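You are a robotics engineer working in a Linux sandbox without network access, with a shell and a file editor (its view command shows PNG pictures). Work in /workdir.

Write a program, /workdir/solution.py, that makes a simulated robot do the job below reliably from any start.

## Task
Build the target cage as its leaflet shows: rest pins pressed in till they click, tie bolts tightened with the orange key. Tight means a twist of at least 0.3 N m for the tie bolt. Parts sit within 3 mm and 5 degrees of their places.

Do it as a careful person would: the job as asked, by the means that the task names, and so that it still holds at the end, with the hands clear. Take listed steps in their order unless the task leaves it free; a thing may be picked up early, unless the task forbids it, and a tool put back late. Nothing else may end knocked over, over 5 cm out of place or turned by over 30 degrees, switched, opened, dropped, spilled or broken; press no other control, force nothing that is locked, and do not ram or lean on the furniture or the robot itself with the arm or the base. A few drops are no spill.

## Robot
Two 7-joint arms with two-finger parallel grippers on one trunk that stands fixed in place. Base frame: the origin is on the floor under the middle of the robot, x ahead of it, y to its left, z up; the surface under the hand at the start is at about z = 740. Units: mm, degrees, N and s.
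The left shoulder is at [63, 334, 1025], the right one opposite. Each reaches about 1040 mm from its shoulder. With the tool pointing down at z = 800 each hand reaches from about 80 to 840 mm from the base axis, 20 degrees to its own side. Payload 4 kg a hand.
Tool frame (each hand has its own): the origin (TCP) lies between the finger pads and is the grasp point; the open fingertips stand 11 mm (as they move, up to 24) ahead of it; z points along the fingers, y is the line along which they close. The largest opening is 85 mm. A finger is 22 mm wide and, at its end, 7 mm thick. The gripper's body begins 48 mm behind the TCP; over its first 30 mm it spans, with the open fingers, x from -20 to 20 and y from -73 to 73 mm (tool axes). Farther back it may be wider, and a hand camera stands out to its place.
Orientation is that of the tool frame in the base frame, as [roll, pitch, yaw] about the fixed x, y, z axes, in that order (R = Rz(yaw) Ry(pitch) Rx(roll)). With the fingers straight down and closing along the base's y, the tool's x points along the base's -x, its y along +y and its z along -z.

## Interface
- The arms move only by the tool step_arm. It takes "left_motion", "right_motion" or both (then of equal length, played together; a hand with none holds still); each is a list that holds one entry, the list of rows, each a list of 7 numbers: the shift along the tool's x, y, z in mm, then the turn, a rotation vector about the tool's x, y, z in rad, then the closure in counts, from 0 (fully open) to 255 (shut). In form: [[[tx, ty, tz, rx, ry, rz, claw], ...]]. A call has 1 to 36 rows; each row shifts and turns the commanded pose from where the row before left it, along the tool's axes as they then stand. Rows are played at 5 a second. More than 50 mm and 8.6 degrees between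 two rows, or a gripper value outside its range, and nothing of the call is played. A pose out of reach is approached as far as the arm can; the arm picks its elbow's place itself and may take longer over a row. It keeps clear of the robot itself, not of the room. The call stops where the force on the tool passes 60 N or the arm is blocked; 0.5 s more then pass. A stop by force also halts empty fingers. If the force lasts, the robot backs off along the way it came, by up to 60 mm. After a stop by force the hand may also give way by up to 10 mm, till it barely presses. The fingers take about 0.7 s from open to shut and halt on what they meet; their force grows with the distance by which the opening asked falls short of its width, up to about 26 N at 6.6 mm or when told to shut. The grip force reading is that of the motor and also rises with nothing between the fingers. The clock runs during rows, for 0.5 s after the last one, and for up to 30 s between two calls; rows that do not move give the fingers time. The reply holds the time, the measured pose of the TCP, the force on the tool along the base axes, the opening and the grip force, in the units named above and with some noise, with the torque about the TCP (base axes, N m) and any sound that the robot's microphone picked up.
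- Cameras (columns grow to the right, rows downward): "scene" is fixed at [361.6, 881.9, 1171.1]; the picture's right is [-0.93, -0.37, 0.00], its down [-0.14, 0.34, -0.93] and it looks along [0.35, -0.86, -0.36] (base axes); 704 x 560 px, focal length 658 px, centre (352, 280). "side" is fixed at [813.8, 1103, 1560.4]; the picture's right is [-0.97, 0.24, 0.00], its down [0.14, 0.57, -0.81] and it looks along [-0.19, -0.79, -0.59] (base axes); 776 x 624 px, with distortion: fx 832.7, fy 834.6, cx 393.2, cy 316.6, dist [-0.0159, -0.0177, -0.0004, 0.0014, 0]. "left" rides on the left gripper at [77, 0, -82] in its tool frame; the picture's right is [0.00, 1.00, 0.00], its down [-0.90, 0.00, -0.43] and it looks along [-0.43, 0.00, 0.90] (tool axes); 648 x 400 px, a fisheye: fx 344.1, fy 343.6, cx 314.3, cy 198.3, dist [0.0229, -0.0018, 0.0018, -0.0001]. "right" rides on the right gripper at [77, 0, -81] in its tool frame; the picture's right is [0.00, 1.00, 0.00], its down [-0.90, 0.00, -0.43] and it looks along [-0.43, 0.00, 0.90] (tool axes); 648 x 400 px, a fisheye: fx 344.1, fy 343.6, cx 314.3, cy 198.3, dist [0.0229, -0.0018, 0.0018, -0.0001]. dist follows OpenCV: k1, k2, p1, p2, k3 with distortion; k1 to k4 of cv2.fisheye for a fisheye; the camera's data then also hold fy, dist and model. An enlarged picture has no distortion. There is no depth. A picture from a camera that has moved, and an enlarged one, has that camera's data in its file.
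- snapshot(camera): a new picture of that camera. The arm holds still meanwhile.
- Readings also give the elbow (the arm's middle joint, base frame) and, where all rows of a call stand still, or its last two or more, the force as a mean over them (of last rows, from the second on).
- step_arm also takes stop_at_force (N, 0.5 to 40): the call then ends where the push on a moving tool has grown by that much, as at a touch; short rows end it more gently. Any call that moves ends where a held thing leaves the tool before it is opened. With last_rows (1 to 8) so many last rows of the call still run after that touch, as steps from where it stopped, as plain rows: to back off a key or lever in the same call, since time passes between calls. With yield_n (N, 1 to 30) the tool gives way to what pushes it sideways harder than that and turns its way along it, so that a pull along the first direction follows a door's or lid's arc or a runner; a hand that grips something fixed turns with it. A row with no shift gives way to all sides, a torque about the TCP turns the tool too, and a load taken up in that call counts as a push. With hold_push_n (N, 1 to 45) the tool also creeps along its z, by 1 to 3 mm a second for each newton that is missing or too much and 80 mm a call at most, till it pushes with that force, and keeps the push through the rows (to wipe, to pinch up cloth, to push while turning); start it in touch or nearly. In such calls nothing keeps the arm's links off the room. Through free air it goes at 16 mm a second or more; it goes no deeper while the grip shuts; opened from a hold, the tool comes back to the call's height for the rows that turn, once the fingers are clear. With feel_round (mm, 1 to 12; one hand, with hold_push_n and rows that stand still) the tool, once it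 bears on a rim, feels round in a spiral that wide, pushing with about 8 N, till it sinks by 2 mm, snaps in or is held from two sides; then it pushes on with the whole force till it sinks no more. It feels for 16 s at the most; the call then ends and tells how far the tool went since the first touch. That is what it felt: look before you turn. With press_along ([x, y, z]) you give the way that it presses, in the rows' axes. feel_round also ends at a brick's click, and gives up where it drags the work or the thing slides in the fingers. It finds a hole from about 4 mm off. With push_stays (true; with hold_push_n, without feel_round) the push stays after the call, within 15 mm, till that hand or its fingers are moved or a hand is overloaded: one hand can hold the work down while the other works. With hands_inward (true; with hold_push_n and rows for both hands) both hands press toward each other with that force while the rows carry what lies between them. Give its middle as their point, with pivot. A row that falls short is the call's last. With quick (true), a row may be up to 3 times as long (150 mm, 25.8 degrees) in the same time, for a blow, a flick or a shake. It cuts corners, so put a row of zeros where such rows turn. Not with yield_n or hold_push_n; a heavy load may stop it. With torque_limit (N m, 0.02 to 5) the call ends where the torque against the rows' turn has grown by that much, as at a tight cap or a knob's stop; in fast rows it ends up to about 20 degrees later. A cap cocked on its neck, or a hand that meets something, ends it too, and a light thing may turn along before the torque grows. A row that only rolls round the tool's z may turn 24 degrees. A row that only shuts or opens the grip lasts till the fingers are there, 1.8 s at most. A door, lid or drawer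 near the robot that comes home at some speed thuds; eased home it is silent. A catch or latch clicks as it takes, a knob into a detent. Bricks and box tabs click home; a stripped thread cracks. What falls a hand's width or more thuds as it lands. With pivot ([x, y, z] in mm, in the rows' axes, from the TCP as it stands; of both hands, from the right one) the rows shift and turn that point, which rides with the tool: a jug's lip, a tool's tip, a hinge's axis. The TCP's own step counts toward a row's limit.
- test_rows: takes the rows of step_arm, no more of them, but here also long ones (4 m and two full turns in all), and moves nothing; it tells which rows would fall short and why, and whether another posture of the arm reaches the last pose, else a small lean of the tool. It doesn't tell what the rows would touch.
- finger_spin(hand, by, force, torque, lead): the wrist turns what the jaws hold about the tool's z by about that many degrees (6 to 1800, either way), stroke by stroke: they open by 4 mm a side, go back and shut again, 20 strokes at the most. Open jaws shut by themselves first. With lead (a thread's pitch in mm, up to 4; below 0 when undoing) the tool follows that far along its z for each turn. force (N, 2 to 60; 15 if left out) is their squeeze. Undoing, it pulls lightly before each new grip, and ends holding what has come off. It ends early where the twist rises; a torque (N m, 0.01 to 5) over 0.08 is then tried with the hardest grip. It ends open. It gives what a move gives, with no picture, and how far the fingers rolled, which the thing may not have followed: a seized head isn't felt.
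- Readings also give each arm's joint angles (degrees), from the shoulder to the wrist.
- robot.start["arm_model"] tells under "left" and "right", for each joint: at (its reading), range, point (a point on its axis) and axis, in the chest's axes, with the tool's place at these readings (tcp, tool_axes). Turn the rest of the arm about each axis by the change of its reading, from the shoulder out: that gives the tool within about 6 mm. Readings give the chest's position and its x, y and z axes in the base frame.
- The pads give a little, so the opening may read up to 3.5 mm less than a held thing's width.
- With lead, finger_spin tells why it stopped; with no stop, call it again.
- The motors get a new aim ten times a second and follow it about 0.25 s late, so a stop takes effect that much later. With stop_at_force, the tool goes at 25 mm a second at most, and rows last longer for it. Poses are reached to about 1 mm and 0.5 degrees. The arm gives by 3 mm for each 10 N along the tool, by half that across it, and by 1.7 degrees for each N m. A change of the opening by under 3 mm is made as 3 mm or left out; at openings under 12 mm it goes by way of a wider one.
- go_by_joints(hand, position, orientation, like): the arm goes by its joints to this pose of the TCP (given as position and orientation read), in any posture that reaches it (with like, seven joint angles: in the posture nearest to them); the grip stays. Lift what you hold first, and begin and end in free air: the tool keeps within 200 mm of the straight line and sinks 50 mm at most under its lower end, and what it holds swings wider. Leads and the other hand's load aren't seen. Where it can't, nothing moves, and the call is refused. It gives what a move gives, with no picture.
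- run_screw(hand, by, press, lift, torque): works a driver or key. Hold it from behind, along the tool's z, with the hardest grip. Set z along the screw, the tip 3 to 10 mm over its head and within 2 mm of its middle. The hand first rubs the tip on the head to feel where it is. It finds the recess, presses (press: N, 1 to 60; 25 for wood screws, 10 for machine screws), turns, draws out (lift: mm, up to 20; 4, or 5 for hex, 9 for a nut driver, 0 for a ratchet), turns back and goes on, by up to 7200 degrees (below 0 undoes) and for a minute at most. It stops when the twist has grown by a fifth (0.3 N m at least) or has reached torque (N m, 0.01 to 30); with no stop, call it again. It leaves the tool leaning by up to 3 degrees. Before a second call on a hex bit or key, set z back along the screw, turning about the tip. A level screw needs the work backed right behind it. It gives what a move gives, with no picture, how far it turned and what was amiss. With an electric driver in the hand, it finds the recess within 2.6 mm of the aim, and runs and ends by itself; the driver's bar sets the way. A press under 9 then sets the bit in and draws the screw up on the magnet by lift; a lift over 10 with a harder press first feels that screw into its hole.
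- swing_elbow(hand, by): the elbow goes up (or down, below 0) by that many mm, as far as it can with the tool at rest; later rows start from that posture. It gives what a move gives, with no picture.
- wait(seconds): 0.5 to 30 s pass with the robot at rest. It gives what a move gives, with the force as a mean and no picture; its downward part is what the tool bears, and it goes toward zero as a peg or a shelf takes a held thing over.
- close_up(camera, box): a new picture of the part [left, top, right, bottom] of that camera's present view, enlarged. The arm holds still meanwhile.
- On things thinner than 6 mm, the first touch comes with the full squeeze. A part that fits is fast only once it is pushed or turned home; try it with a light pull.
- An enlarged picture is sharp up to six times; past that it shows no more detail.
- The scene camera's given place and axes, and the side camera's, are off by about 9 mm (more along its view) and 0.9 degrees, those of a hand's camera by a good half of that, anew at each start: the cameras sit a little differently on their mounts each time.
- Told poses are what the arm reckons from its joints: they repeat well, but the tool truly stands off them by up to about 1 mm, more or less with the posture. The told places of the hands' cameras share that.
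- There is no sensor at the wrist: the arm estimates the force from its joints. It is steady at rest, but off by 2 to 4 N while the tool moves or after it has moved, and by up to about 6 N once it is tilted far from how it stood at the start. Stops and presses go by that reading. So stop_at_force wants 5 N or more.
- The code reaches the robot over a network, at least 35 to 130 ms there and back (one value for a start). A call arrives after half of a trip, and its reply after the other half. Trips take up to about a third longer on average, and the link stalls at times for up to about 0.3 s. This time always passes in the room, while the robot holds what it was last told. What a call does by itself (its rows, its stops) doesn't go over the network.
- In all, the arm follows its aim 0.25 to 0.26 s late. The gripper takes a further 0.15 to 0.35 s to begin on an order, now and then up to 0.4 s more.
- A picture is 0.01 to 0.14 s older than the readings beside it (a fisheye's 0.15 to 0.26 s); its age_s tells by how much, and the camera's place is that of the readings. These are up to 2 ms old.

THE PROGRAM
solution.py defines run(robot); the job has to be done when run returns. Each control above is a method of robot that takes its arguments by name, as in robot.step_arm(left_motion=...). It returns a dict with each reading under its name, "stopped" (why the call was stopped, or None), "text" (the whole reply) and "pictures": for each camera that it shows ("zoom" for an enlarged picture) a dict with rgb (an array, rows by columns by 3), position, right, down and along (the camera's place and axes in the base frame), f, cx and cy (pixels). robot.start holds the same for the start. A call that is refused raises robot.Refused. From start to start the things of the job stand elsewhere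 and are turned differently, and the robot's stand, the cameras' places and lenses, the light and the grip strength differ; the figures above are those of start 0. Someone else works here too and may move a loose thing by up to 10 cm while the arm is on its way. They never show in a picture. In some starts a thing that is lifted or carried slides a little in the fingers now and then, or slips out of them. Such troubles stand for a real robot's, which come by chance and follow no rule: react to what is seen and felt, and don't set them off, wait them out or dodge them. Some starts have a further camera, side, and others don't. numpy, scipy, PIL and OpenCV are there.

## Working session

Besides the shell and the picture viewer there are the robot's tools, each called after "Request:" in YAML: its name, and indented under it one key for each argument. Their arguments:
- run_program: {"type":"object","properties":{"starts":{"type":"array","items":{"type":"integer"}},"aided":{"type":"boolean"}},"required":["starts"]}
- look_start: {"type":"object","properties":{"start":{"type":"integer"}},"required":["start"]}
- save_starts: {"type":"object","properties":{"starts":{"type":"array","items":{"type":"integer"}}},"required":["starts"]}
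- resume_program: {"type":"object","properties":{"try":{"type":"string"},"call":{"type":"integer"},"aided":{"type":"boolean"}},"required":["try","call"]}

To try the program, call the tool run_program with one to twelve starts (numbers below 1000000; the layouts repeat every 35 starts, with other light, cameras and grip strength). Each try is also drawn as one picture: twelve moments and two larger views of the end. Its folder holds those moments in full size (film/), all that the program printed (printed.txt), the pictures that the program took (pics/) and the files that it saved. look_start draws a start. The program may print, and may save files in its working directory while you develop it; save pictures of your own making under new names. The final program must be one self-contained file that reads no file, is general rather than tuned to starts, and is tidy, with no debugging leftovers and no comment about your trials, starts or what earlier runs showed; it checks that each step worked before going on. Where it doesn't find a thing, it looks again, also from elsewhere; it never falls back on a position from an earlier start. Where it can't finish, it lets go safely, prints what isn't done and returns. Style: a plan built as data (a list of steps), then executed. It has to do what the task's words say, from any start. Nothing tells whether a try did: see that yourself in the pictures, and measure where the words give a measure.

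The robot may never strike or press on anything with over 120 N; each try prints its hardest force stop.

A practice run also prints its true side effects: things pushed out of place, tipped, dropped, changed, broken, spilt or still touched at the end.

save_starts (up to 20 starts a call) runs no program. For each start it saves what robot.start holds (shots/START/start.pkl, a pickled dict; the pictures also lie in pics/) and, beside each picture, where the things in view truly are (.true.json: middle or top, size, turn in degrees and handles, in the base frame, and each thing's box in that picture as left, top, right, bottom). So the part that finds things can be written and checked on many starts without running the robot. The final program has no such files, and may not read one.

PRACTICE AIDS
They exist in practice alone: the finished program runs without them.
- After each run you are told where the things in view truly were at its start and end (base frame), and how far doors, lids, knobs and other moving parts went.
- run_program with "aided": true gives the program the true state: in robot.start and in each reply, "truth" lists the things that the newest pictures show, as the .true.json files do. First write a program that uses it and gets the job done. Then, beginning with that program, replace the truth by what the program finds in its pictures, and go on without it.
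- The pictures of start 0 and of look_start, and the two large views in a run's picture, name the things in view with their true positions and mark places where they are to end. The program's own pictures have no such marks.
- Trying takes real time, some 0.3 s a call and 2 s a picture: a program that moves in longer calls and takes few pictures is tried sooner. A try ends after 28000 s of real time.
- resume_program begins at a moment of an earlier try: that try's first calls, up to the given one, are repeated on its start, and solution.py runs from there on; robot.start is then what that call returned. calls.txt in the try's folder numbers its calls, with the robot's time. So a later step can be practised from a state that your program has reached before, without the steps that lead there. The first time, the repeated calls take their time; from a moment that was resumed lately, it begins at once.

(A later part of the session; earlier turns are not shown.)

View /workdir/v/a.png

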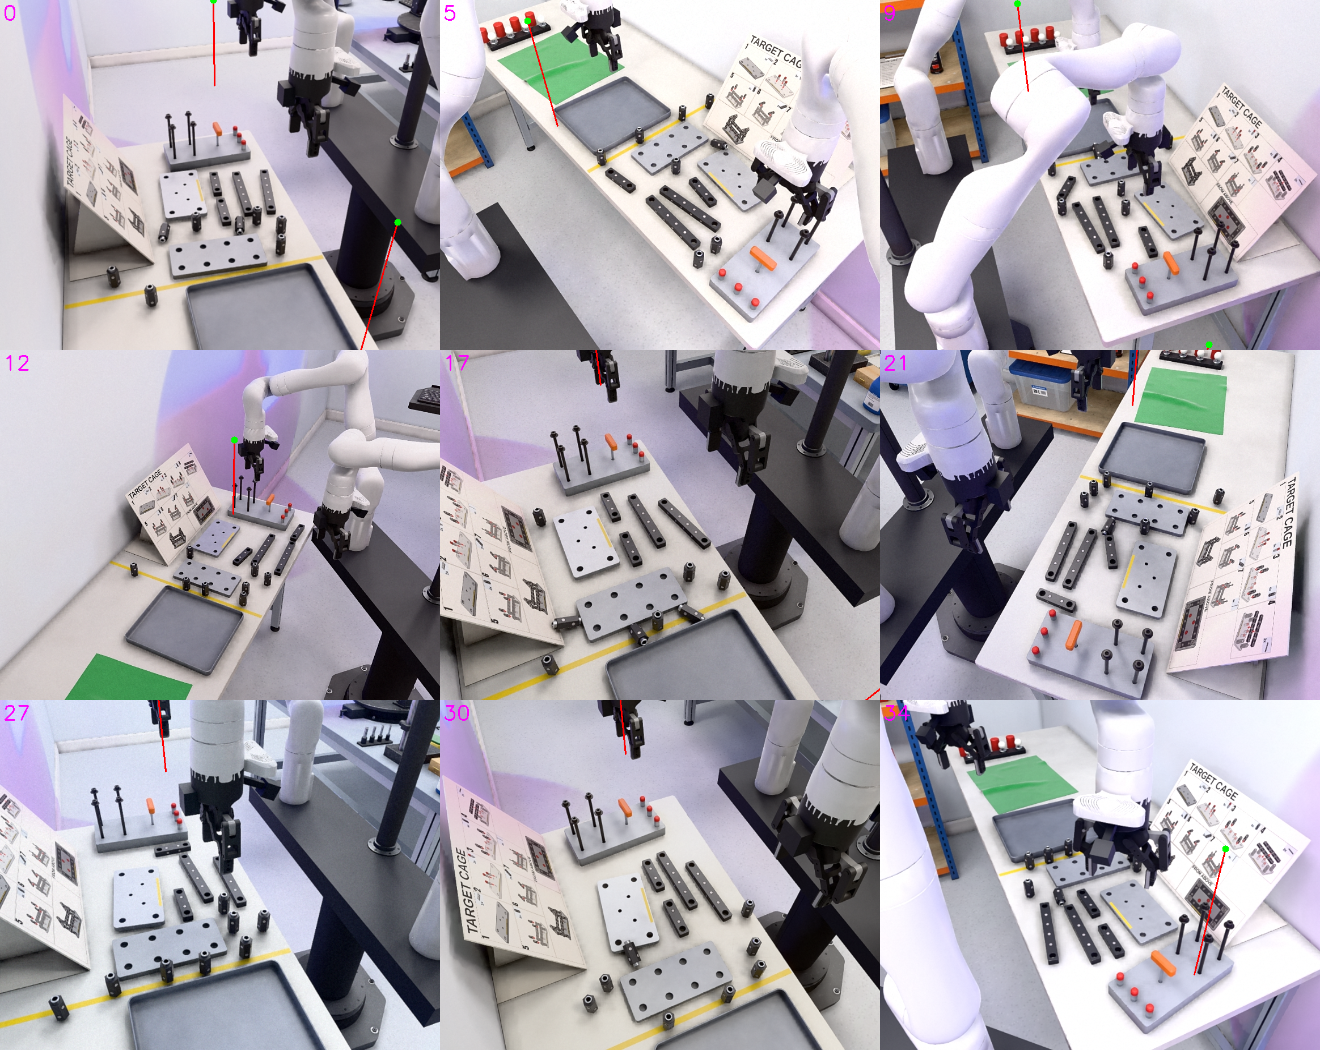

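```bash
cd /workdir; ls; wc -l src/*; cat src/a_geometry.py src/b_shapes.py
```

```text
dev
pics
runs
shots
solution.py
src
start0
v
   122 src/a_geometry.py
   224 src/b_shapes.py
   332 src/c_vision.py
   163 src/d_arms.py
   236 src/e_bench.py
    80 src/f_routes.py
   180 src/g_search.py
   175 src/h_moves.py
   189 src/i_looking.py
   282 src/j_handling.py
   113 src/k_building.py
   160 src/l_tightening.py
    54 src/m_plan.py
     2 src/z_debug.py
  2312 total
"""Builds the target cage: rest pins, two storeys of posts and bars, tie bolts.

All lengths are mm and all angles degrees, unless a name says otherwise. Poses are 4 x 4 matrices in the base frame.
"""
import contextlib
import functools
import heapq
import itertools
from dataclasses import dataclass, field

import cv2
import numpy as np
from scipy.spatial import ConvexHull
from scipy.spatial.transform import Rotation

UP = np.array([0.0, 0.0, 1.0])


class Trouble(Exception):
    """A step did not work out."""


# ---------------------------------------------------------------- geometry

def unit(v):
    v = np.asarray(v, float)
    return v / np.maximum(np.linalg.norm(v, axis=-1, keepdims=True), 1e-12)


def wrap(angle, period=360.0):
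    return (angle + period / 2) % period - period / 2


def azimuth(v):
    v = np.asarray(v)
    return np.degrees(np.arctan2(v[..., 1], v[..., 0]))


def level(angle):
    """The level unit vector with this azimuth."""
    a = np.radians(angle)
    return np.stack([np.cos(a), np.sin(a), np.zeros_like(a)], -1)


def pose(position=(0, 0, 0), axes=None):
    T = np.eye(4)
    T[:3, 3] = position
    if axes is not None:
        T[:3, :3] = axes
    return T


def turn(axis, angle):
    return pose(axes=Rotation.from_euler(axis, angle, degrees=True).as_matrix())


def upright(position, yaw=0.0):
    return pose(position) @ turn("z", yaw)


def inverse(T):
    return pose(-T[:3, :3].T @ T[:3, 3], T[:3, :3].T)


def carry(T, points):
    return np.asarray(points, float) @ T[:3, :3].T + T[:3, 3]


def shifted(T, by):
    return pose(by) @ T


def raised(T, by):
    return shifted(T, UP * by)


def twisted(T, twist):
    """T shifted by twist[:3] and turned about its own origin by the rotation vector twist[3:] (base axes, rad)."""
    return pose(T[:3, 3] + twist[:3], Rotation.from_rotvec(twist[3:]).as_matrix() @ T[:3, :3])


def twist_between(A, B):
    return np.r_[B[:3, 3] - A[:3, 3], Rotation.from_matrix(B[:3, :3] @ A[:3, :3].T).as_rotvec()]


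def distance(A, B):
    return float(np.linalg.norm(A[:3, 3] - B[:3, 3]))


def angle_between(a, b):
    return np.degrees(np.arccos(np.clip(np.sum(unit(a) * unit(b), -1), -1, 1)))


def lean(T):
    return float(angle_between(T[:3, 2], UP))


def off_plumb(T):
    return min(lean(T), 180 - lean(T))


def yaw_of(T):
    return float(azimuth(T[:3, 0]))


def aligned(T, direction):
    """T turned the shortest way about its origin so that its z points along direction."""
    axis = np.cross(T[:3, 2], unit(direction))
    return twisted(T, np.r_[0, 0, 0, unit(axis) * np.radians(angle_between(T[:3, 2], direction))])


def tool_pose(position, heading, tilt=0.0, roll=0.0):
    """Fingers down with the camera toward heading; tilt leans the wrist away from the camera's side."""
    axes = Rotation.from_euler("ZYX", [heading, -tilt, roll], degrees=True).as_matrix() * [1, -1, -1]
    return pose(position, axes)


def tool_angles(T):
    heading, pitch, roll = Rotation.from_matrix(T[:3, :3] * [1, -1, -1]).as_euler("ZYX", degrees=True)
    return np.array([heading, -pitch, roll])


# ---------------------------------------------------------------- shapes of the things

GREY, WARM = 0, 1
DARK, LIGHT, EITHER = 1, -1, 0


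def circle(radius, sides=24):
    return radius * level(np.arange(sides) * 360.0 / sides)[:, :2]


def rectangle(half_x, half_y, corner=0.0):
    if not corner:
        return np.array([(half_x, half_y), (-half_x, half_y), (-half_x, -half_y), (half_x, -half_y)], float)
    centres = rectangle(half_x - corner, half_y - corner)
    return np.vstack([c + corner * level(90.0 * k + np.linspace(0, 90, 4))[:, :2] for k, c in enumerate(centres)])


class Shape:
    """Convex solids (they hide things and stand in the way) and the edges that a picture may show of them.

    An edge has a channel (GREY or WARM) and a tone: whether the thing is DARK or LIGHT in it beside what surrounds it.
    It is known by points at the given spacing, and the true edge may lie off them by the given play.
    """

    def __init__(self, spacing=1.5, play=0.35):
        self.spacing, self.play, self.solids, self.rings, self.rows = spacing, play, [], [], []

    def edge(self, a, b, face_1, face_2, outward, channel, tone, outline_only, group):
        count = max(1, round(np.linalg.norm(b - a) / self.spacing))
        for s in (np.arange(count) + 0.5) / count:
            self.rows.append(np.r_[a + s * (b - a), unit(b - a), face_1, face_2, outward, channel, tone, outline_only, group])

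    def loft(self, sections, tone=None, channel=GREY, rims=(), centre=(0, 0), group=0):
        """A solid through the sections (z, outline); rims lists those whose edge shows even inside the outline."""
        rings = [np.c_[outline + centre, np.full(len(outline), z)] for z, outline in sections]
        self.solids.append(np.unique(np.round(ConvexHull(np.vstack(rings)).equations, 5), axis=0))
        self.rings.append(np.array(rings))
        if tone is None:
            return self
        sides = len(rings[0])
        faces = [np.tile(-UP, (sides, 1))]
        faces += [unit(np.cross(np.roll(a, -1, 0) - a, b - a)) for a, b in zip(rings, rings[1:])]
        faces += [np.tile(UP, (sides, 1))]
        for i, ring in enumerate(rings):
            for k in range(sides):
                a, b = faces[i][k], faces[i + 1][k]
                self.edge(ring[k], ring[(k + 1) % sides], a, b, unit(a + b), channel, tone, i not in rims, group + 1 + i)
                if i + 1 < len(rings):
                    a, b = faces[i + 1][k - 1], faces[i + 1][k]
                    self.edge(ring[k], rings[i + 1][k], a, b, unit(a + b), channel, tone, True, group)
        return self

    def lathe(self, profile, tone=None, channel=GREY, rims=(), group=0):
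        return self.loft([(z, circle(r)) for z, r in profile], tone, channel, rims, group=group)

    def block(self, half_x, half_y, low, high, centre=(0, 0)):
        return self.loft([(low, rectangle(half_x, half_y)), (high, rectangle(half_x, half_y))], centre=centre)

    def mark(self, centre, normal, outline, tone, channel=GREY, group=0):
        """A flat figure on a face: a hole, a dot, a stripe."""
        ring = carry(aligned(pose(centre), normal) if normal[2] > -0.99 else pose(centre) @ turn("x", 180),
                     np.c_[outline, np.zeros(len(outline))])
        for a, b in zip(ring, np.roll(ring, -1, 0)):
            self.edge(a, b, normal, normal, unit(np.cross(b - a, normal)), channel, tone, False, group)
        return self

    def done(self):
        rows = np.array(self.rows).reshape(-1, 19)
        self.point, self.tangent, self.face_1, self.face_2, self.outward = (rows[:, k:k + 3] for k in range(0, 15, 3))
        self.channel, self.tone, self.outline_only, self.group = rows[:, 15:].T.astype(int)
        self.corners = [rings.reshape(-1, 3) for rings in self.rings]
        self.hull = np.vstack(self.corners)
        self.middles = np.array([corners.mean(0) for corners in self.corners])
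        self.radii = np.array([np.linalg.norm(c - middle, axis=1).max() for c, middle in zip(self.corners, self.middles)])
        return self

    def add(self, other, T):
        """Takes in a finished shape at this pose."""
        for planes, rings in zip(other.solids, other.rings):
            self.solids.append(planes @ inverse(T))
            self.rings.append(carry(T, rings))
        vectors = [v @ T[:3, :3].T for v in (other.tangent, other.face_1, other.face_2, other.outward)]
        self.rows.extend(np.column_stack([carry(T, other.point), *vectors, other.channel, other.tone, other.outline_only,
                                          other.group]))
        return self

    @functools.lru_cache(None)
    def skin(self, spacing):
        """Points all over the solids' surfaces, their corners among them."""
        points = []
        for rings in self.rings:
            rings = np.array([np.broadcast_to(rings[0].mean(0), rings[0].shape), *rings,
                              np.broadcast_to(rings[-1].mean(0), rings[0].shape)])
            for a, b in zip(rings, rings[1:]):
                for ring in np.linspace(a, b, 2 + int(np.linalg.norm(b - a, axis=1).max() / spacing)):
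                    for p, q in zip(ring, np.roll(ring, -1, 0)):
                        points.append(np.linspace(p, q, 1 + int(np.linalg.norm(q - p) / spacing), endpoint=False))
        points = np.vstack(points)
        return np.vstack([self.hull, points[np.unique(np.round(points / spacing), axis=0, return_index=True)[1]]])


MARKS = 90
PLATE_THICKNESS, STAND_THICKNESS, RACK_THICKNESS = 14.0, 12.0, 30.0
CORNER_HOLES = [(-80.0, -36.0), (80.0, -36.0), (80.0, 36.0), (-80.0, 36.0)]
PIN_HOLES = [(-34.0, -12.0), (34.0, -12.0), (0.0, 16.0)]
STAND_HOLES = [(x, y) for x in (-87.0, -29.0, 29.0, 87.0) for y in (-29.0, 29.0)]
RACK_PINS = [(-70.0, -44.0), (-70.0, 0.0), (-70.0, 44.0)]
RACK_BOLTS = [(x, y) for x in (80.0, 140.0) for y in (-32.0, 32.0)]
RACK_DEPTH = 26.0
POST_BODY, SPIGOT, BAR_HEIGHT = 45.0, 7.0, 16.0
PIN_BODY, PIN_STEM = 33.0, 10.0
BOLT_HEAD, BOLT_WASHER, BOLT_LENGTH = 8.0, 9.8, 141.0
KEY_LENGTH = 85.5
DOT = 3.15
DRAWING = pose((0, 0, 2)) @ turn("x", 60) @ pose((101, 50.3, 0))
DRAWN_PINS = carry(DRAWING, [(0.62 * x, 0.62 * y, 0) for x, y in PIN_HOLES])


def plate_shape():
    """Origin in the middle of the top face, as with the stand."""
    shape = Shape().loft([(-PLATE_THICKNESS, rectangle(100, 55, 8)), (0, rectangle(100, 55, 8))])
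    for hole in CORNER_HOLES:
        shape.mark((*hole, 0), UP, circle(7.5, 32), DARK, group=MARKS)
    for hole in PIN_HOLES:
        shape.mark((*hole, 0), UP, circle(4.42), DARK, group=MARKS)
    return shape.mark((0, -49, 0.1), UP, rectangle(50, 2.95), LIGHT, WARM).done()


def stand_shape():
    shape = Shape(3.0).loft([(-STAND_THICKNESS, rectangle(111, 52, 6)), (0, rectangle(111, 52, 6))])
    for hole in STAND_HOLES:
        shape.mark((*hole, 0), UP, circle(8.0), DARK, group=MARKS)
    return shape.done()


def rack_shape():
    """Origin on the top face, at the key's hole."""
    outline = rectangle(125, 60, 6) + (35, 0)
    shape = Shape(4.0).loft([(-RACK_THICKNESS, outline), (0, outline)], EITHER, rims=(1,))
    for hole, radius in [((0, 0), 4.1), *((h, 4.9) for h in RACK_PINS), *((h, 4.75) for h in RACK_BOLTS)]:
        shape.mark((*hole, 0), UP, circle(radius, 16), DARK, group=MARKS)
    return shape.done()


def leaflet_shape():
    """Origin on the table under the middle of the lower edge, y toward the back; known by its view from above."""
    shape = Shape(3.0).loft([(0, rectangle(212, 80) + (0, 79.5)), (266, rectangle(212, 4) + (0, 157))])
    shape.mark(DRAWING[:3, 3], DRAWING[:3, 2], rectangle(62, 34, 5), DARK)
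    shape.mark(DRAWING[:3, 3], DRAWING[:3, 2], rectangle(42, 15), LIGHT)
    for dot in DRAWN_PINS:
        shape.mark(dot, DRAWING[:3, 2], circle(4.7), LIGHT, WARM, MARKS)
    return shape.done()


def post_shape():
    """Origin in the middle, z along the post, x through a corner of the hexagon."""
    shoulder, end = POST_BODY / 2, POST_BODY / 2 + SPIGOT
    shape = Shape().loft([(0.4 - shoulder, circle(12.69, 6)), (shoulder - 0.4, circle(12.69, 6))], DARK)
    shape.lathe([(shoulder - 0.4, 6.95), (end - 1.2, 6.95), (end, 5.75)], EITHER, rims=(1,), group=10)
    shape.lathe([(-end, 5.75), (1.2 - end, 6.95), (0.4 - shoulder, 6.95)], EITHER, rims=(1,), group=20)
    for k in range(6):
        normal = level(30.0 + 60 * k)
        shape.mark(normal * 11.2 - UP * 10 * (-1) ** k, normal, circle(DOT, 16), LIGHT, group=MARKS)
    for side in (1, -1):
        shape.mark(UP * side * (end - 1.0), UP * side, circle(4.3), DARK, group=MARKS + 1)
    return shape.done()


def bar_shape(half_span, dots):
    """Origin in the middle, x along the bar, z along its holes."""
    outline, half = rectangle(half_span + 13, 12, 3), BAR_HEIGHT / 2
    shape = Shape(2.0).loft([(-half, outline), (half, outline)], DARK)
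    for x in dots:
        for normal, depth in ((UP, half + 0.3), (level(90.0), 12.2), (level(-90.0), 12.2)):
            shape.mark((x, 0, 0) + normal * depth, normal, circle(DOT, 16), LIGHT, group=MARKS)
    for x, side in itertools.product((-half_span, half_span), (1, -1)):
        shape.mark((x, 0, side * half), UP * side, circle(7.75), EITHER, group=30)
    return shape.done()


def pin_shape():
    """Origin on top of the red cap."""
    shape = Shape(1.0).lathe([(-PIN_BODY, 6.9), (-11, 6.9)], EITHER)
    shape.lathe([(-11, 7.25), (-3.5, 7.25), (-1, 6.0), (0, 3.5)], LIGHT, WARM, rims=(0,), group=MARKS)
    return shape.lathe([(-PIN_BODY - PIN_STEM, 3.0), (1 - PIN_BODY - PIN_STEM, 4.0), (-PIN_BODY, 4.0)], EITHER, group=10).done()


def bolt_shape():
    """Origin on top of the head."""
    shape = Shape().lathe([(-BOLT_LENGTH, 3.2), (0.8 - BOLT_LENGTH, 3.85), (-BOLT_WASHER, 3.85)], DARK)
    shape.lathe([(-BOLT_WASHER, 10.45), (-BOLT_HEAD, 10.45)], DARK, group=MARKS)
    shape.lathe([(-BOLT_HEAD, 6.5), (-0.5, 6.5), (0, 6.0)], EITHER, group=20)
    return shape.mark((0, 0, 0), UP, circle(3.65), DARK, group=30).done()


def key_shape():
    """Origin in the middle of the handle, x along it."""
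    wide, narrow = rectangle(29.8, 7.85, 5), rectangle(27.05, 5.1, 2.3)
    shape = Shape().loft([(-10.5, narrow), (-7.2, wide), (7.2, wide), (10.5, narrow)], LIGHT, WARM, group=MARKS)
    return shape.lathe([(-KEY_LENGTH, 3.25), (-10.5, 3.25)], EITHER).done()


def finger_tip(opening):
    """How far the fingertips stand ahead of the TCP."""
    return np.sqrt(57.15 ** 2 - (opening / 2 - 4.7) ** 2) - 32.7


@functools.lru_cache(None)
def hand_shape(opening, closed=None):
    """The hand up to the wrist, in the tool frame; with closed, all that the fingers sweep between the two openings."""
    inner = opening if closed is None else closed
    y, shut, tip, back = opening / 2, inner / 2, finger_tip(inner), finger_tip(opening)
    shape = Shape()
    for side in (1, -1):
        def strip(half_x, low, high):
            return rectangle(half_x, (high - low) / 2) + (0, side * (high + low) / 2)
        shape.loft([(back - 38, strip(11, shut, y + 7)), (tip, strip(11, shut, y + 7))])
        shape.loft([(back - 38, strip(9, y + 7, y + 14)), (tip - 5, strip(9, y + 7, y + 14))])
        shape.loft([(-66, strip(20, 8, 64 + y / 4)), (back - 43, strip(15, shut - 1, y + 32)),
                    (back - 35, strip(14, shut, y + 14))])
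    shape.loft([(-108, rectangle(36, 62)), (-70, rectangle(21, 66 + y / 5)), (-48, rectangle(20, 20))])
    shape.loft([(-330, circle(47, 12)), (-105, circle(45, 12))])
    shape.block(24, 24, -120, -78, (79, 0)).block(13, 22, -140, -92, (-51, 0)).block(26, 47, -185, -138, (66, 0))
    return shape.done()
```

```bash
cd /workdir; cat src/d_arms.py src/e_bench.py
```

```text
# ---------------------------------------------------------------- arms

UPPER_ARM, FOREARM, HAND_LENGTH = 420.8, 314.4, 309.5
WIDE_OPEN, SHUT = 85, 0


def between(start, goal, step=45.0, swing=8.0, start_heading=None, goal_heading=None):
    """Evenly spaced tool poses that lead from start to goal."""
    a, b = tool_angles(start), tool_angles(goal)
    a[0] = a[0] if start_heading is None else start_heading
    b[0] = a[0] + wrap(b[0] - a[0]) if goal_heading is None else goal_heading
    count = max(1, int(np.ceil(max(distance(start, goal) / step, np.linalg.norm(b - a) / swing))))
    return [tool_pose(start[:3, 3] + s * (goal[:3, 3] - start[:3, 3]), *(a + s * (b - a)))
            for s in np.arange(1, count + 1) / count]


class Arm:
    """One arm with its gripper and camera. It keeps track of the commanded pose, from which the rows count."""

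    def __init__(self, robot, name):
        self.robot, self.name, self.reading = robot, name, robot.start
        self.side = 1 if name == "left" else -1
        chest = pose(robot.start["chest position"], np.array(robot.start["chest axes"]).T)
        self.shoulder = carry(chest, (63, 334 * self.side, 0))
        self.rest = tool_pose(carry(chest, (330, 480 * self.side, 55)), 30 * self.side)
        self.offset = np.zeros(3)
        self.aim, self.doubt, self.asked_opening = self.tool, 0.3, WIDE_OPEN
        self.fisheye = View(robot.start["pictures"][name])
        self.told_mount = inverse(self.tool) @ self.fisheye.pose
        self.mount, self.mounting = self.told_mount, spread(6, 6, 0.7, 0.7)     # the camera's pose, and its information
        self.heard = ""
        self.load, self.held = None, None       # the thing in the hand, and its pose in the tool frame

    @property
    def tool(self):
        axes = Rotation.from_euler("xyz", self.reading[self.name + "_orientation"], degrees=True).as_matrix()
        return pose(self.reading[self.name + "_position"] + self.offset, axes)

    @property
    def opening(self):
        return self.reading[self.name + "_grip_width"]

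    @property
    def force(self):
        return np.array(self.reading.get(self.name + "_mean force", self.reading[self.name + "_force"]))

    def holds(self):
        return self.load is not None and self.asked_opening == SHUT and self.opening > 3

    def heading(self, T, present=False):
        """The heading of T, counted so that a turn between two of them stays within the wrist's range."""
        middle = azimuth(T[:3, 3] - self.shoulder) - present * self.side * self.reading[self.name + "_joint angles"][6]
        return middle + wrap(tool_angles(T)[0] - middle)

    def strain(self, tools):
        """For each tool pose, 0 where the arm is at ease, more near its limits, infinite beyond them."""
        x, z = tools[..., :3, 0], tools[..., :3, 2]
        wrist = tools[..., :3, 3] - HAND_LENGTH * z
        reach, out = np.linalg.norm(wrist - self.shoulder, axis=-1), unit(wrist - self.shoulder)
        left = unit(np.cross(UP, out))
        drop = np.arccos(np.clip((FOREARM ** 2 + reach ** 2 - UPPER_ARM ** 2) / (2 * FOREARM * reach), -1, 1))[..., None]
        forearm = out * np.cos(drop) - np.cross(out, left) * np.sin(drop)
        top, bend = np.cross(forearm, left), angle_between(forearm, z)
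        x = x - (forearm + z) * (np.sum(x * forearm, -1) / np.maximum(1 + np.sum(forearm * z, -1), 0.01))[..., None]
        twist = np.degrees(np.arctan2(np.sum(x * left, -1), np.sum(x * top, -1)))
        swivel = wrap(np.degrees(np.arctan2(np.sum(z * left, -1), -np.sum(z * top, -1))), 180) * np.minimum(bend / 30, 1)
        used = np.stack([(reach - 600) / 118, (400 - reach) / 110, (bend - 80) / 33, (np.abs(twist) - 50) / 100,
                         (np.abs(twist + swivel) - 80) / 82, (300 - np.linalg.norm(wrist[..., :2], axis=-1)) / 80])
        return np.where(used.max(0) > 1, np.inf, np.sum(np.maximum(used, 0) ** 3, 0))

    def rows(self, start, poses):
        claw = 255.0 if self.asked_opening == SHUT else max(0.0, (WIDE_OPEN - self.asked_opening) / 0.334)
        steps = [inverse(a) @ b for a, b in zip([start, *poses], poses)]
        return [[*step[:3, 3], *Rotation.from_matrix(step[:3, :3]).as_rotvec(), claw] for step in steps]

    def can_follow(self, poses):
        keep = np.unique(np.linspace(0, len(poses) - 1, 36).round().astype(int))
        try:
            reply = self.robot.test_rows(**{self.name + "_motion": [self.rows(self.aim, [poses[k] for k in keep])]})
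        except self.robot.Refused:
            return False
        return "every row is in reach" in reply["text"]

    def take_reading(self, reply, doubt):
        """After a call that leaves the commanded pose near the measured one."""
        self.reading = reply
        self.aim, self.doubt = self.tool, doubt
        return reply

    def shift_frame(self, by):
        self.offset, self.aim = self.offset + by, shifted(self.aim, by)

    def play(self, poses, opening=None, **options):
        """Moves through the poses; True if nothing stopped it."""
        self.asked_opening = self.asked_opening if opening is None else opening
        for k in range(0, len(poses), 36):
            start, part = self.aim, poses[k:k + 36]
            self.reading = self.robot.step_arm(**{self.name + "_motion": [self.rows(start, part)]}, **options)
            stop = self.reading["stopped"]
            self.heard += str(self.reading.get("heard") or "")
            if stop and "on the row's line" in stop and "stop_at_force" in options:
                self.aim = min((twisted(a, s * twist_between(a, b)) for a, b in zip([start, *part], part) for s in
                                np.linspace(0, 1, 31)), key=lambda T: distance(T, self.tool))
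                self.doubt += 0.1
            elif stop:
                self.take_reading(self.reading, 0.3)
            if stop:
                return False
            self.aim = part[-1]
        return True

    def glide(self, poses, opening=None):
        """Moves through free air, stands still and squares the commanded pose with the measured one."""
        if not self.play([*poses, poses[-1], poses[-1]], opening):
            return False
        error = twist_between(self.aim, self.tool)
        if np.linalg.norm(error[:3]) > 2.5 or np.linalg.norm(error[3:]) > 0.02:
            self.take_reading(self.reading, 1.0)
            return False
        gain = self.doubt / (self.doubt + 1)
        self.aim, self.doubt = twisted(self.aim, gain * error), gain
        return True

    def creep(self, goal, force, step=2.0):
        """Straight down or up to the goal, till the tool meets this force; it allows for how the tool stands off its aim."""
        goal = twisted(goal, twist_between(self.tool, self.aim) * (1, 1, 0, 1, 1, 1))
        top = raised(goal, self.aim[2, 3] - goal[2, 3])
        return self.play([*between(self.aim, top), *between(top, goal, step)], stop_at_force=force)

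    def rise(self, by, step=30.0):
        return self.glide(between(self.aim, raised(self.aim, by), step))

    def grip(self, opening):
        self.play([self.aim], opening)
        return self.opening

    def look(self, points=None):
        """A picture as the hand stands: enlarged to the points, if there are any and they fit into one."""
        box = None
        if points is not None:
            self.fisheye.pose = self.tool @ self.mount
            pixels = np.clip(self.fisheye.project(points), 0, self.fisheye.size)
            half = max(np.ptp(pixels, axis=0).max() / 2 + 10, 70)
            if half < 270:
                halves = np.minimum(half, self.fisheye.size / 2)
                middle = np.clip((pixels.min(0) + pixels.max(0)) / 2, halves, self.fisheye.size - halves)
                box = [int(k) for k in (*(middle - halves), *(middle + halves))]
        if box is None:
            picture = self.robot.snapshot(camera=self.name)["pictures"][self.name]
        else:
            picture = self.robot.close_up(camera=self.name, box=box)["pictures"]["zoom"]
        tool = shifted(told_pose(picture) @ inverse(self.told_mount), self.offset)
        return View(picture, tool @ self.mount, [(hand_shape(round(self.opening)), tool)])

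    def swing_to(self, goal):
        """By the joints, in any posture."""
        orientation = Rotation.from_matrix(goal[:3, :3]).as_euler("xyz", degrees=True)
        try:
            self.take_reading(self.robot.go_by_joints(hand=self.name, position=list(goal[:3, 3] - self.offset),
                                                      orientation=list(orientation)), 1.0)
        except self.robot.Refused as refusal:
            raise Trouble(f"the {self.name} arm finds no way: {refusal}") from refusal


# ---------------------------------------------------------------- kinds of things

@dataclass(eq=False)
class Grip:
    """Where the pads go, the line along which they close, and the width there; in the thing's frame."""
    point: tuple
    across: np.ndarray
    width: float
    cost: float = 0.0
    leans: tuple = (0, 90)      # how far from plumb the thing's z may be
    headroom: float = None      # how far under the point the fingers may go, if the thing itself sets the limit


@dataclass(eq=False)
class Kind:
    name: str
    shape: Shape
    signs: list = ()            # (channel, shape): what stands out in a picture
    count: int = 1
    attitudes: list = (np.eye(4),)      # how it usually rests
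    odd_attitudes: list = ()    # how it may come to rest after a fall
    doubles: list = (np.eye(4),)        # poses in its own frame that have the same signs
    likenesses: list = (np.eye(4),)     # poses in its own frame that leave it as it is
    grips: list = ()
    holes: list = ()            # (kind, pose) of what it can hold

    def resting(self, attitude, z):
        """The pose with this attitude in which it bears on height z, its signs over the origin."""
        middle = carry(attitude, np.vstack([sign.hull for _, sign in self.signs])).mean(0)
        return shifted(attitude, (-middle[0], -middle[1], z - carry(attitude, self.shape.hull)[:, 2].min()))


def discs(centres, radius):
    shape = Shape()
    for centre in centres:
        shape.loft([(centre[2] - 1.5, circle(radius, 12)), (centre[2] + 1.5, circle(radius, 12))], centre=centre[:2])
    return shape.done()


def hole_signs(holes, radius):
    return [(GREY, discs([(x, y, 0) for x, y in holes], radius))]


def turns(axis, angles, about=(0, 0, 0)):
    return [pose(about) @ turn(axis, angle) @ inverse(pose(about)) for angle in angles]


def round_grips(z, width, **more):
    return [Grip((0, 0, z), level(angle), width, **more) for angle in np.arange(0.0, 180, 15)]


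def bar_kind(name, half_span, dots, offsets):
    shape = bar_shape(half_span, dots)
    return Kind(name, shape, [(GREY, shape)], 2,
                odd_attitudes=[*turns("x", [90]), *turns("y", (10, 25, 45, 65, 90))], doubles=turns("x", (0, 90, 180, 270)),
                likenesses=[spin @ flip for spin in turns("z", (0, 180)) for flip in turns("x", (0, 180))],
                grips=[Grip((x, 0, 1), across, width, abs(x) / 40) for x in offsets
                       for across, width in ((level(90.0), 24.0), (UP, BAR_HEIGHT))])


def post_kind():
    shape = post_shape()
    sides = [Grip((0, 0, z), level(angle), 22.0 if angle % 60 else 25.0, 0.0 if z else 0.3,
                  (0 if angle % 60 else 45, 90))
             for z in (10, 0, -10) for angle in np.arange(0.0, 180, 30)]
    return Kind("post", shape, [(GREY, shape)], 8, turns("x", (0, 90, 66)), turns("x", (78, 50, 25)), turns("z", (0, 30, 60, 90)),
                [spin @ flip for spin in turns("z", (0, 120, 240)) for flip in turns("x", (0, 180))],
                sides + [Grip((0, 0, 0), UP, POST_BODY + 2 * SPIGOT, 1.0, (80, 90))])


def pin_kind():
    cap = Shape().lathe([(-11, 7.25), (0, 7.25)]).done()
    return Kind("rest pin", pin_shape(), [(WARM, cap)], 3, turns("y", [90]), turns("y", (60, 120, 0)),
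                turns("x", range(0, 360, 30), (0, 0, -5.5)), turns("z", range(0, 360, 15)), round_grips(-10, 14.5))


def bolt_kind():
    shape = bolt_shape()
    return Kind("tie bolt", shape, [(GREY, shape)], 4, turns("y", [90]), turns("y", (80, 70, 55, 40, 20)),
                turns("x", (0, 180), (0, 0, -BOLT_LENGTH / 2)), turns("z", range(0, 360, 15)),
                round_grips(-2, 13.0, leans=(0, 15), headroom=5.3) + round_grips(-35, 7.7, cost=1.0, leans=(8, 90)))


def key_kind():
    handle = Shape().block(29, 7.8, -10, 10).done()
    return Kind("key", key_shape(), [(WARM, handle)], 1, turns("x", [90]), [*turns("x", (60, 120)), *turns("y", (45, 90))],
                turns("x", range(0, 360, 30)), turns("z", (0, 180)),
                [Grip((0, 0, -8), level(90.0), 15.7, leans=(0, 20)), Grip((0, 0, 0), level(0.0), 59.6, 1.0, (20, 90))])


def leaflet_kind():
    drawing = Shape().add(Shape().block(62, 34, -8, 8).done(), DRAWING).done()
    return Kind("leaflet", leaflet_shape(), [(WARM, discs(DRAWN_PINS, 5.0)), (GREY, drawing)])


POST, PIN, BOLT, KEY, LEAFLET = post_kind(), pin_kind(), bolt_kind(), key_kind(), leaflet_kind()
LONG_BAR = bar_kind("long bar", 80, (-48, -16, 16, 48), (0, -20, 20, -40, 40))
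SHORT_BAR = bar_kind("short bar", 36, (-16, 16), (0, -15, 15, -30, 30))

STOREY = POST_BODY + BAR_HEIGHT
BOLT_TRAVEL = 3.7
PIN_SEATS = [pose((*hole, PIN_BODY)) for hole in PIN_HOLES]
LOWER_POST_SEATS, UPPER_POST_SEATS = ([pose((*hole, z + POST_BODY / 2)) for hole in CORNER_HOLES] for z in (0, STOREY))
LONG_BAR_SEATS = [pose((0, y, STOREY - BAR_HEIGHT / 2)) for y in (-36, 36)]
SHORT_BAR_SEATS = [upright((x, 0, 2 * STOREY - BAR_HEIGHT / 2), 90) for x in (-80, 80)]
BOLT_SEATS = [pose((*hole, 2 * STOREY + BOLT_WASHER + BOLT_TRAVEL)) for hole in CORNER_HOLES]
CAGE = [(PIN, PIN_SEATS), (POST, LOWER_POST_SEATS), (LONG_BAR, LONG_BAR_SEATS), (POST, UPPER_POST_SEATS),
        (SHORT_BAR, SHORT_BAR_SEATS), (BOLT, BOLT_SEATS)]

PLATE = Kind("plate", plate_shape(), hole_signs(CORNER_HOLES, 7.5) + hole_signs(PIN_HOLES, 4.5) +
             [(WARM, Shape().block(50, 3, -1.5, 1.5, (0, -49)).done())],
             holes=[(kind, seat) for kind, seats in CAGE for seat in seats])
STAND = Kind("post stand", stand_shape(), hole_signs(STAND_HOLES, 8.0),
             holes=[(POST, pose((*hole, POST_BODY / 2))) for hole in STAND_HOLES])
RACK = Kind("rack", rack_shape(), hole_signs([(0, 0), *RACK_PINS, *RACK_BOLTS], 4.5),
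            holes=[(KEY, upright((0, 0, KEY_LENGTH - RACK_DEPTH), 90)), *((PIN, pose((*h, PIN_BODY))) for h in RACK_PINS),
                   *((BOLT, pose((*h, BOLT_LENGTH - RACK_DEPTH))) for h in RACK_BOLTS)])
PARTS = (KEY, PIN, BOLT, LONG_BAR, SHORT_BAR, POST)
UNSEEN = Kind("room for what is not yet seen", Shape().block(500, 700, 0, 165).block(250, 700, 0, 300, (370, 0)).done())


# ---------------------------------------------------------------- what is known of the bench

@dataclass(eq=False)
class Thing:
    """Its pose counts from the thing that it sits in, if there is one."""
    kind: Kind
    local: np.ndarray
    holder: "Thing" = None
    seated: bool = False        # seen from close by to be home in the cage
    tight: bool = False

    @property
    def pose(self):
        return self.local if self.holder is None else self.holder.pose @ self.local

    @pose.setter
    def pose(self, T):
        self.local = T if self.holder is None else inverse(self.holder.pose) @ T

    @property
    def body(self):
        return self.kind.shape, self.pose


class Relief:
    """The height of the bench at each spot, with the things on it widened by each of three margins."""
    CELL, LOW, SIZE, MARGINS = 1.5, np.array([-150.0, -1050.0]), (900, 1400), (2.0, 5.0, 12.0)

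    def __init__(self, table, things):
        self.tops = np.full((len(self.MARGINS), *self.SIZE), table, np.float32)
        for thing in things:
            (row, column), patch = self.patch(thing.kind.shape, thing.pose.round(3).tobytes())
            window = self.tops[:, row:row + patch.shape[1], column:column + patch.shape[2]]
            np.maximum(window, patch[:, :window.shape[1], :window.shape[2]], out=window)

    @classmethod
    def cells(cls, points):
        return np.clip((points[..., :2] - cls.LOW) / cls.CELL + 0.5, 0, np.array(cls.SIZE) - 1).astype(int)

    @classmethod
    @functools.lru_cache(200)
    def patch(cls, shape, pose_bytes):
        T = np.frombuffer(pose_bytes).reshape(4, 4)
        hull = carry(T, shape.hull)
        low, high = cls.cells(hull.min(0) - 15), cls.cells(hull.max(0) + 15) + 1
        spots = cls.LOW + cls.CELL * np.moveaxis(np.mgrid[low[0]:high[0], low[1]:high[1]], 0, -1)
        top = np.zeros(high - low, np.float32)
        for planes in shape.solids:
            planes = planes @ inverse(T)
            rise = np.where(np.abs(planes[:, 2]) < 1e-6, 1e-6, planes[:, 2])
            heights = -(spots @ planes[:, :2].T + planes[:, 3]) / rise
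            roof, floor = heights[..., rise > 0].min(-1), heights[..., rise < 0].max(-1)
            top = np.maximum(top, np.where(roof > floor, roof, 0).astype(np.float32))
        sizes = [2 * round(margin / cls.CELL) + 1 for margin in cls.MARGINS]
        return low, np.array([cv2.dilate(top, cv2.getStructuringElement(cv2.MORPH_ELLIPSE, (k, k))) for k in sizes])

    def height(self, points, grade):
        cells = self.cells(np.asarray(points))
        return self.tops[grade, cells[..., 0], cells[..., 1]]

    def gap(self, points, grade):
        """How far the points could sink."""
        return np.min(points[..., 2] - self.height(points, grade), -1)

    def room(self, points):
        """How many of the margins the points keep."""
        return sum(self.gap(points, grade) > 0.8 for grade in range(len(self.MARGINS)))


TABLE_GUESS = 740.0


class Bench:
    def __init__(self):
        self.things, self.table = [], TABLE_GUESS
        self.ground = []        # outlines that are known to lie on the table

    def all(self, kind):
        return [thing for thing in self.things if thing.kind is kind]

    def the(self, kind):
        return next(iter(self.all(kind)), None)

    def parts(self):
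        return [thing for thing in self.things if thing.kind.grips]

    def loose(self):
        return [thing for thing in self.parts() if thing.holder is not self.the(PLATE)]

    def cage(self):
        return [thing for thing in self.parts() if thing.holder is self.the(PLATE)]

    def contents(self, holder, without=()):
        return [(thing.kind, thing.local) for thing in self.things if thing.holder is holder and thing not in without]

    def occupant(self, holder, local):
        return next((thing for thing in self.things if thing.holder is holder and distance(thing.local, local) < 6), None)

    def missing(self, kind):
        return kind.count - len(self.all(kind))

    def family(self, holder):
        return [thing for thing in self.things if holder is not None and holder in (thing, thing.holder)]

    def add(self, kind, local, holder=None):
        self.things.append(Thing(kind, local, holder))
        return self.things[-1]

    def relief(self, without=(), more=()):
        return Relief(self.table, [thing for thing in self.things if thing not in without] + list(more))

    def screens(self, without=()):
        return [thing.body for thing in self.things if thing not in without]
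```

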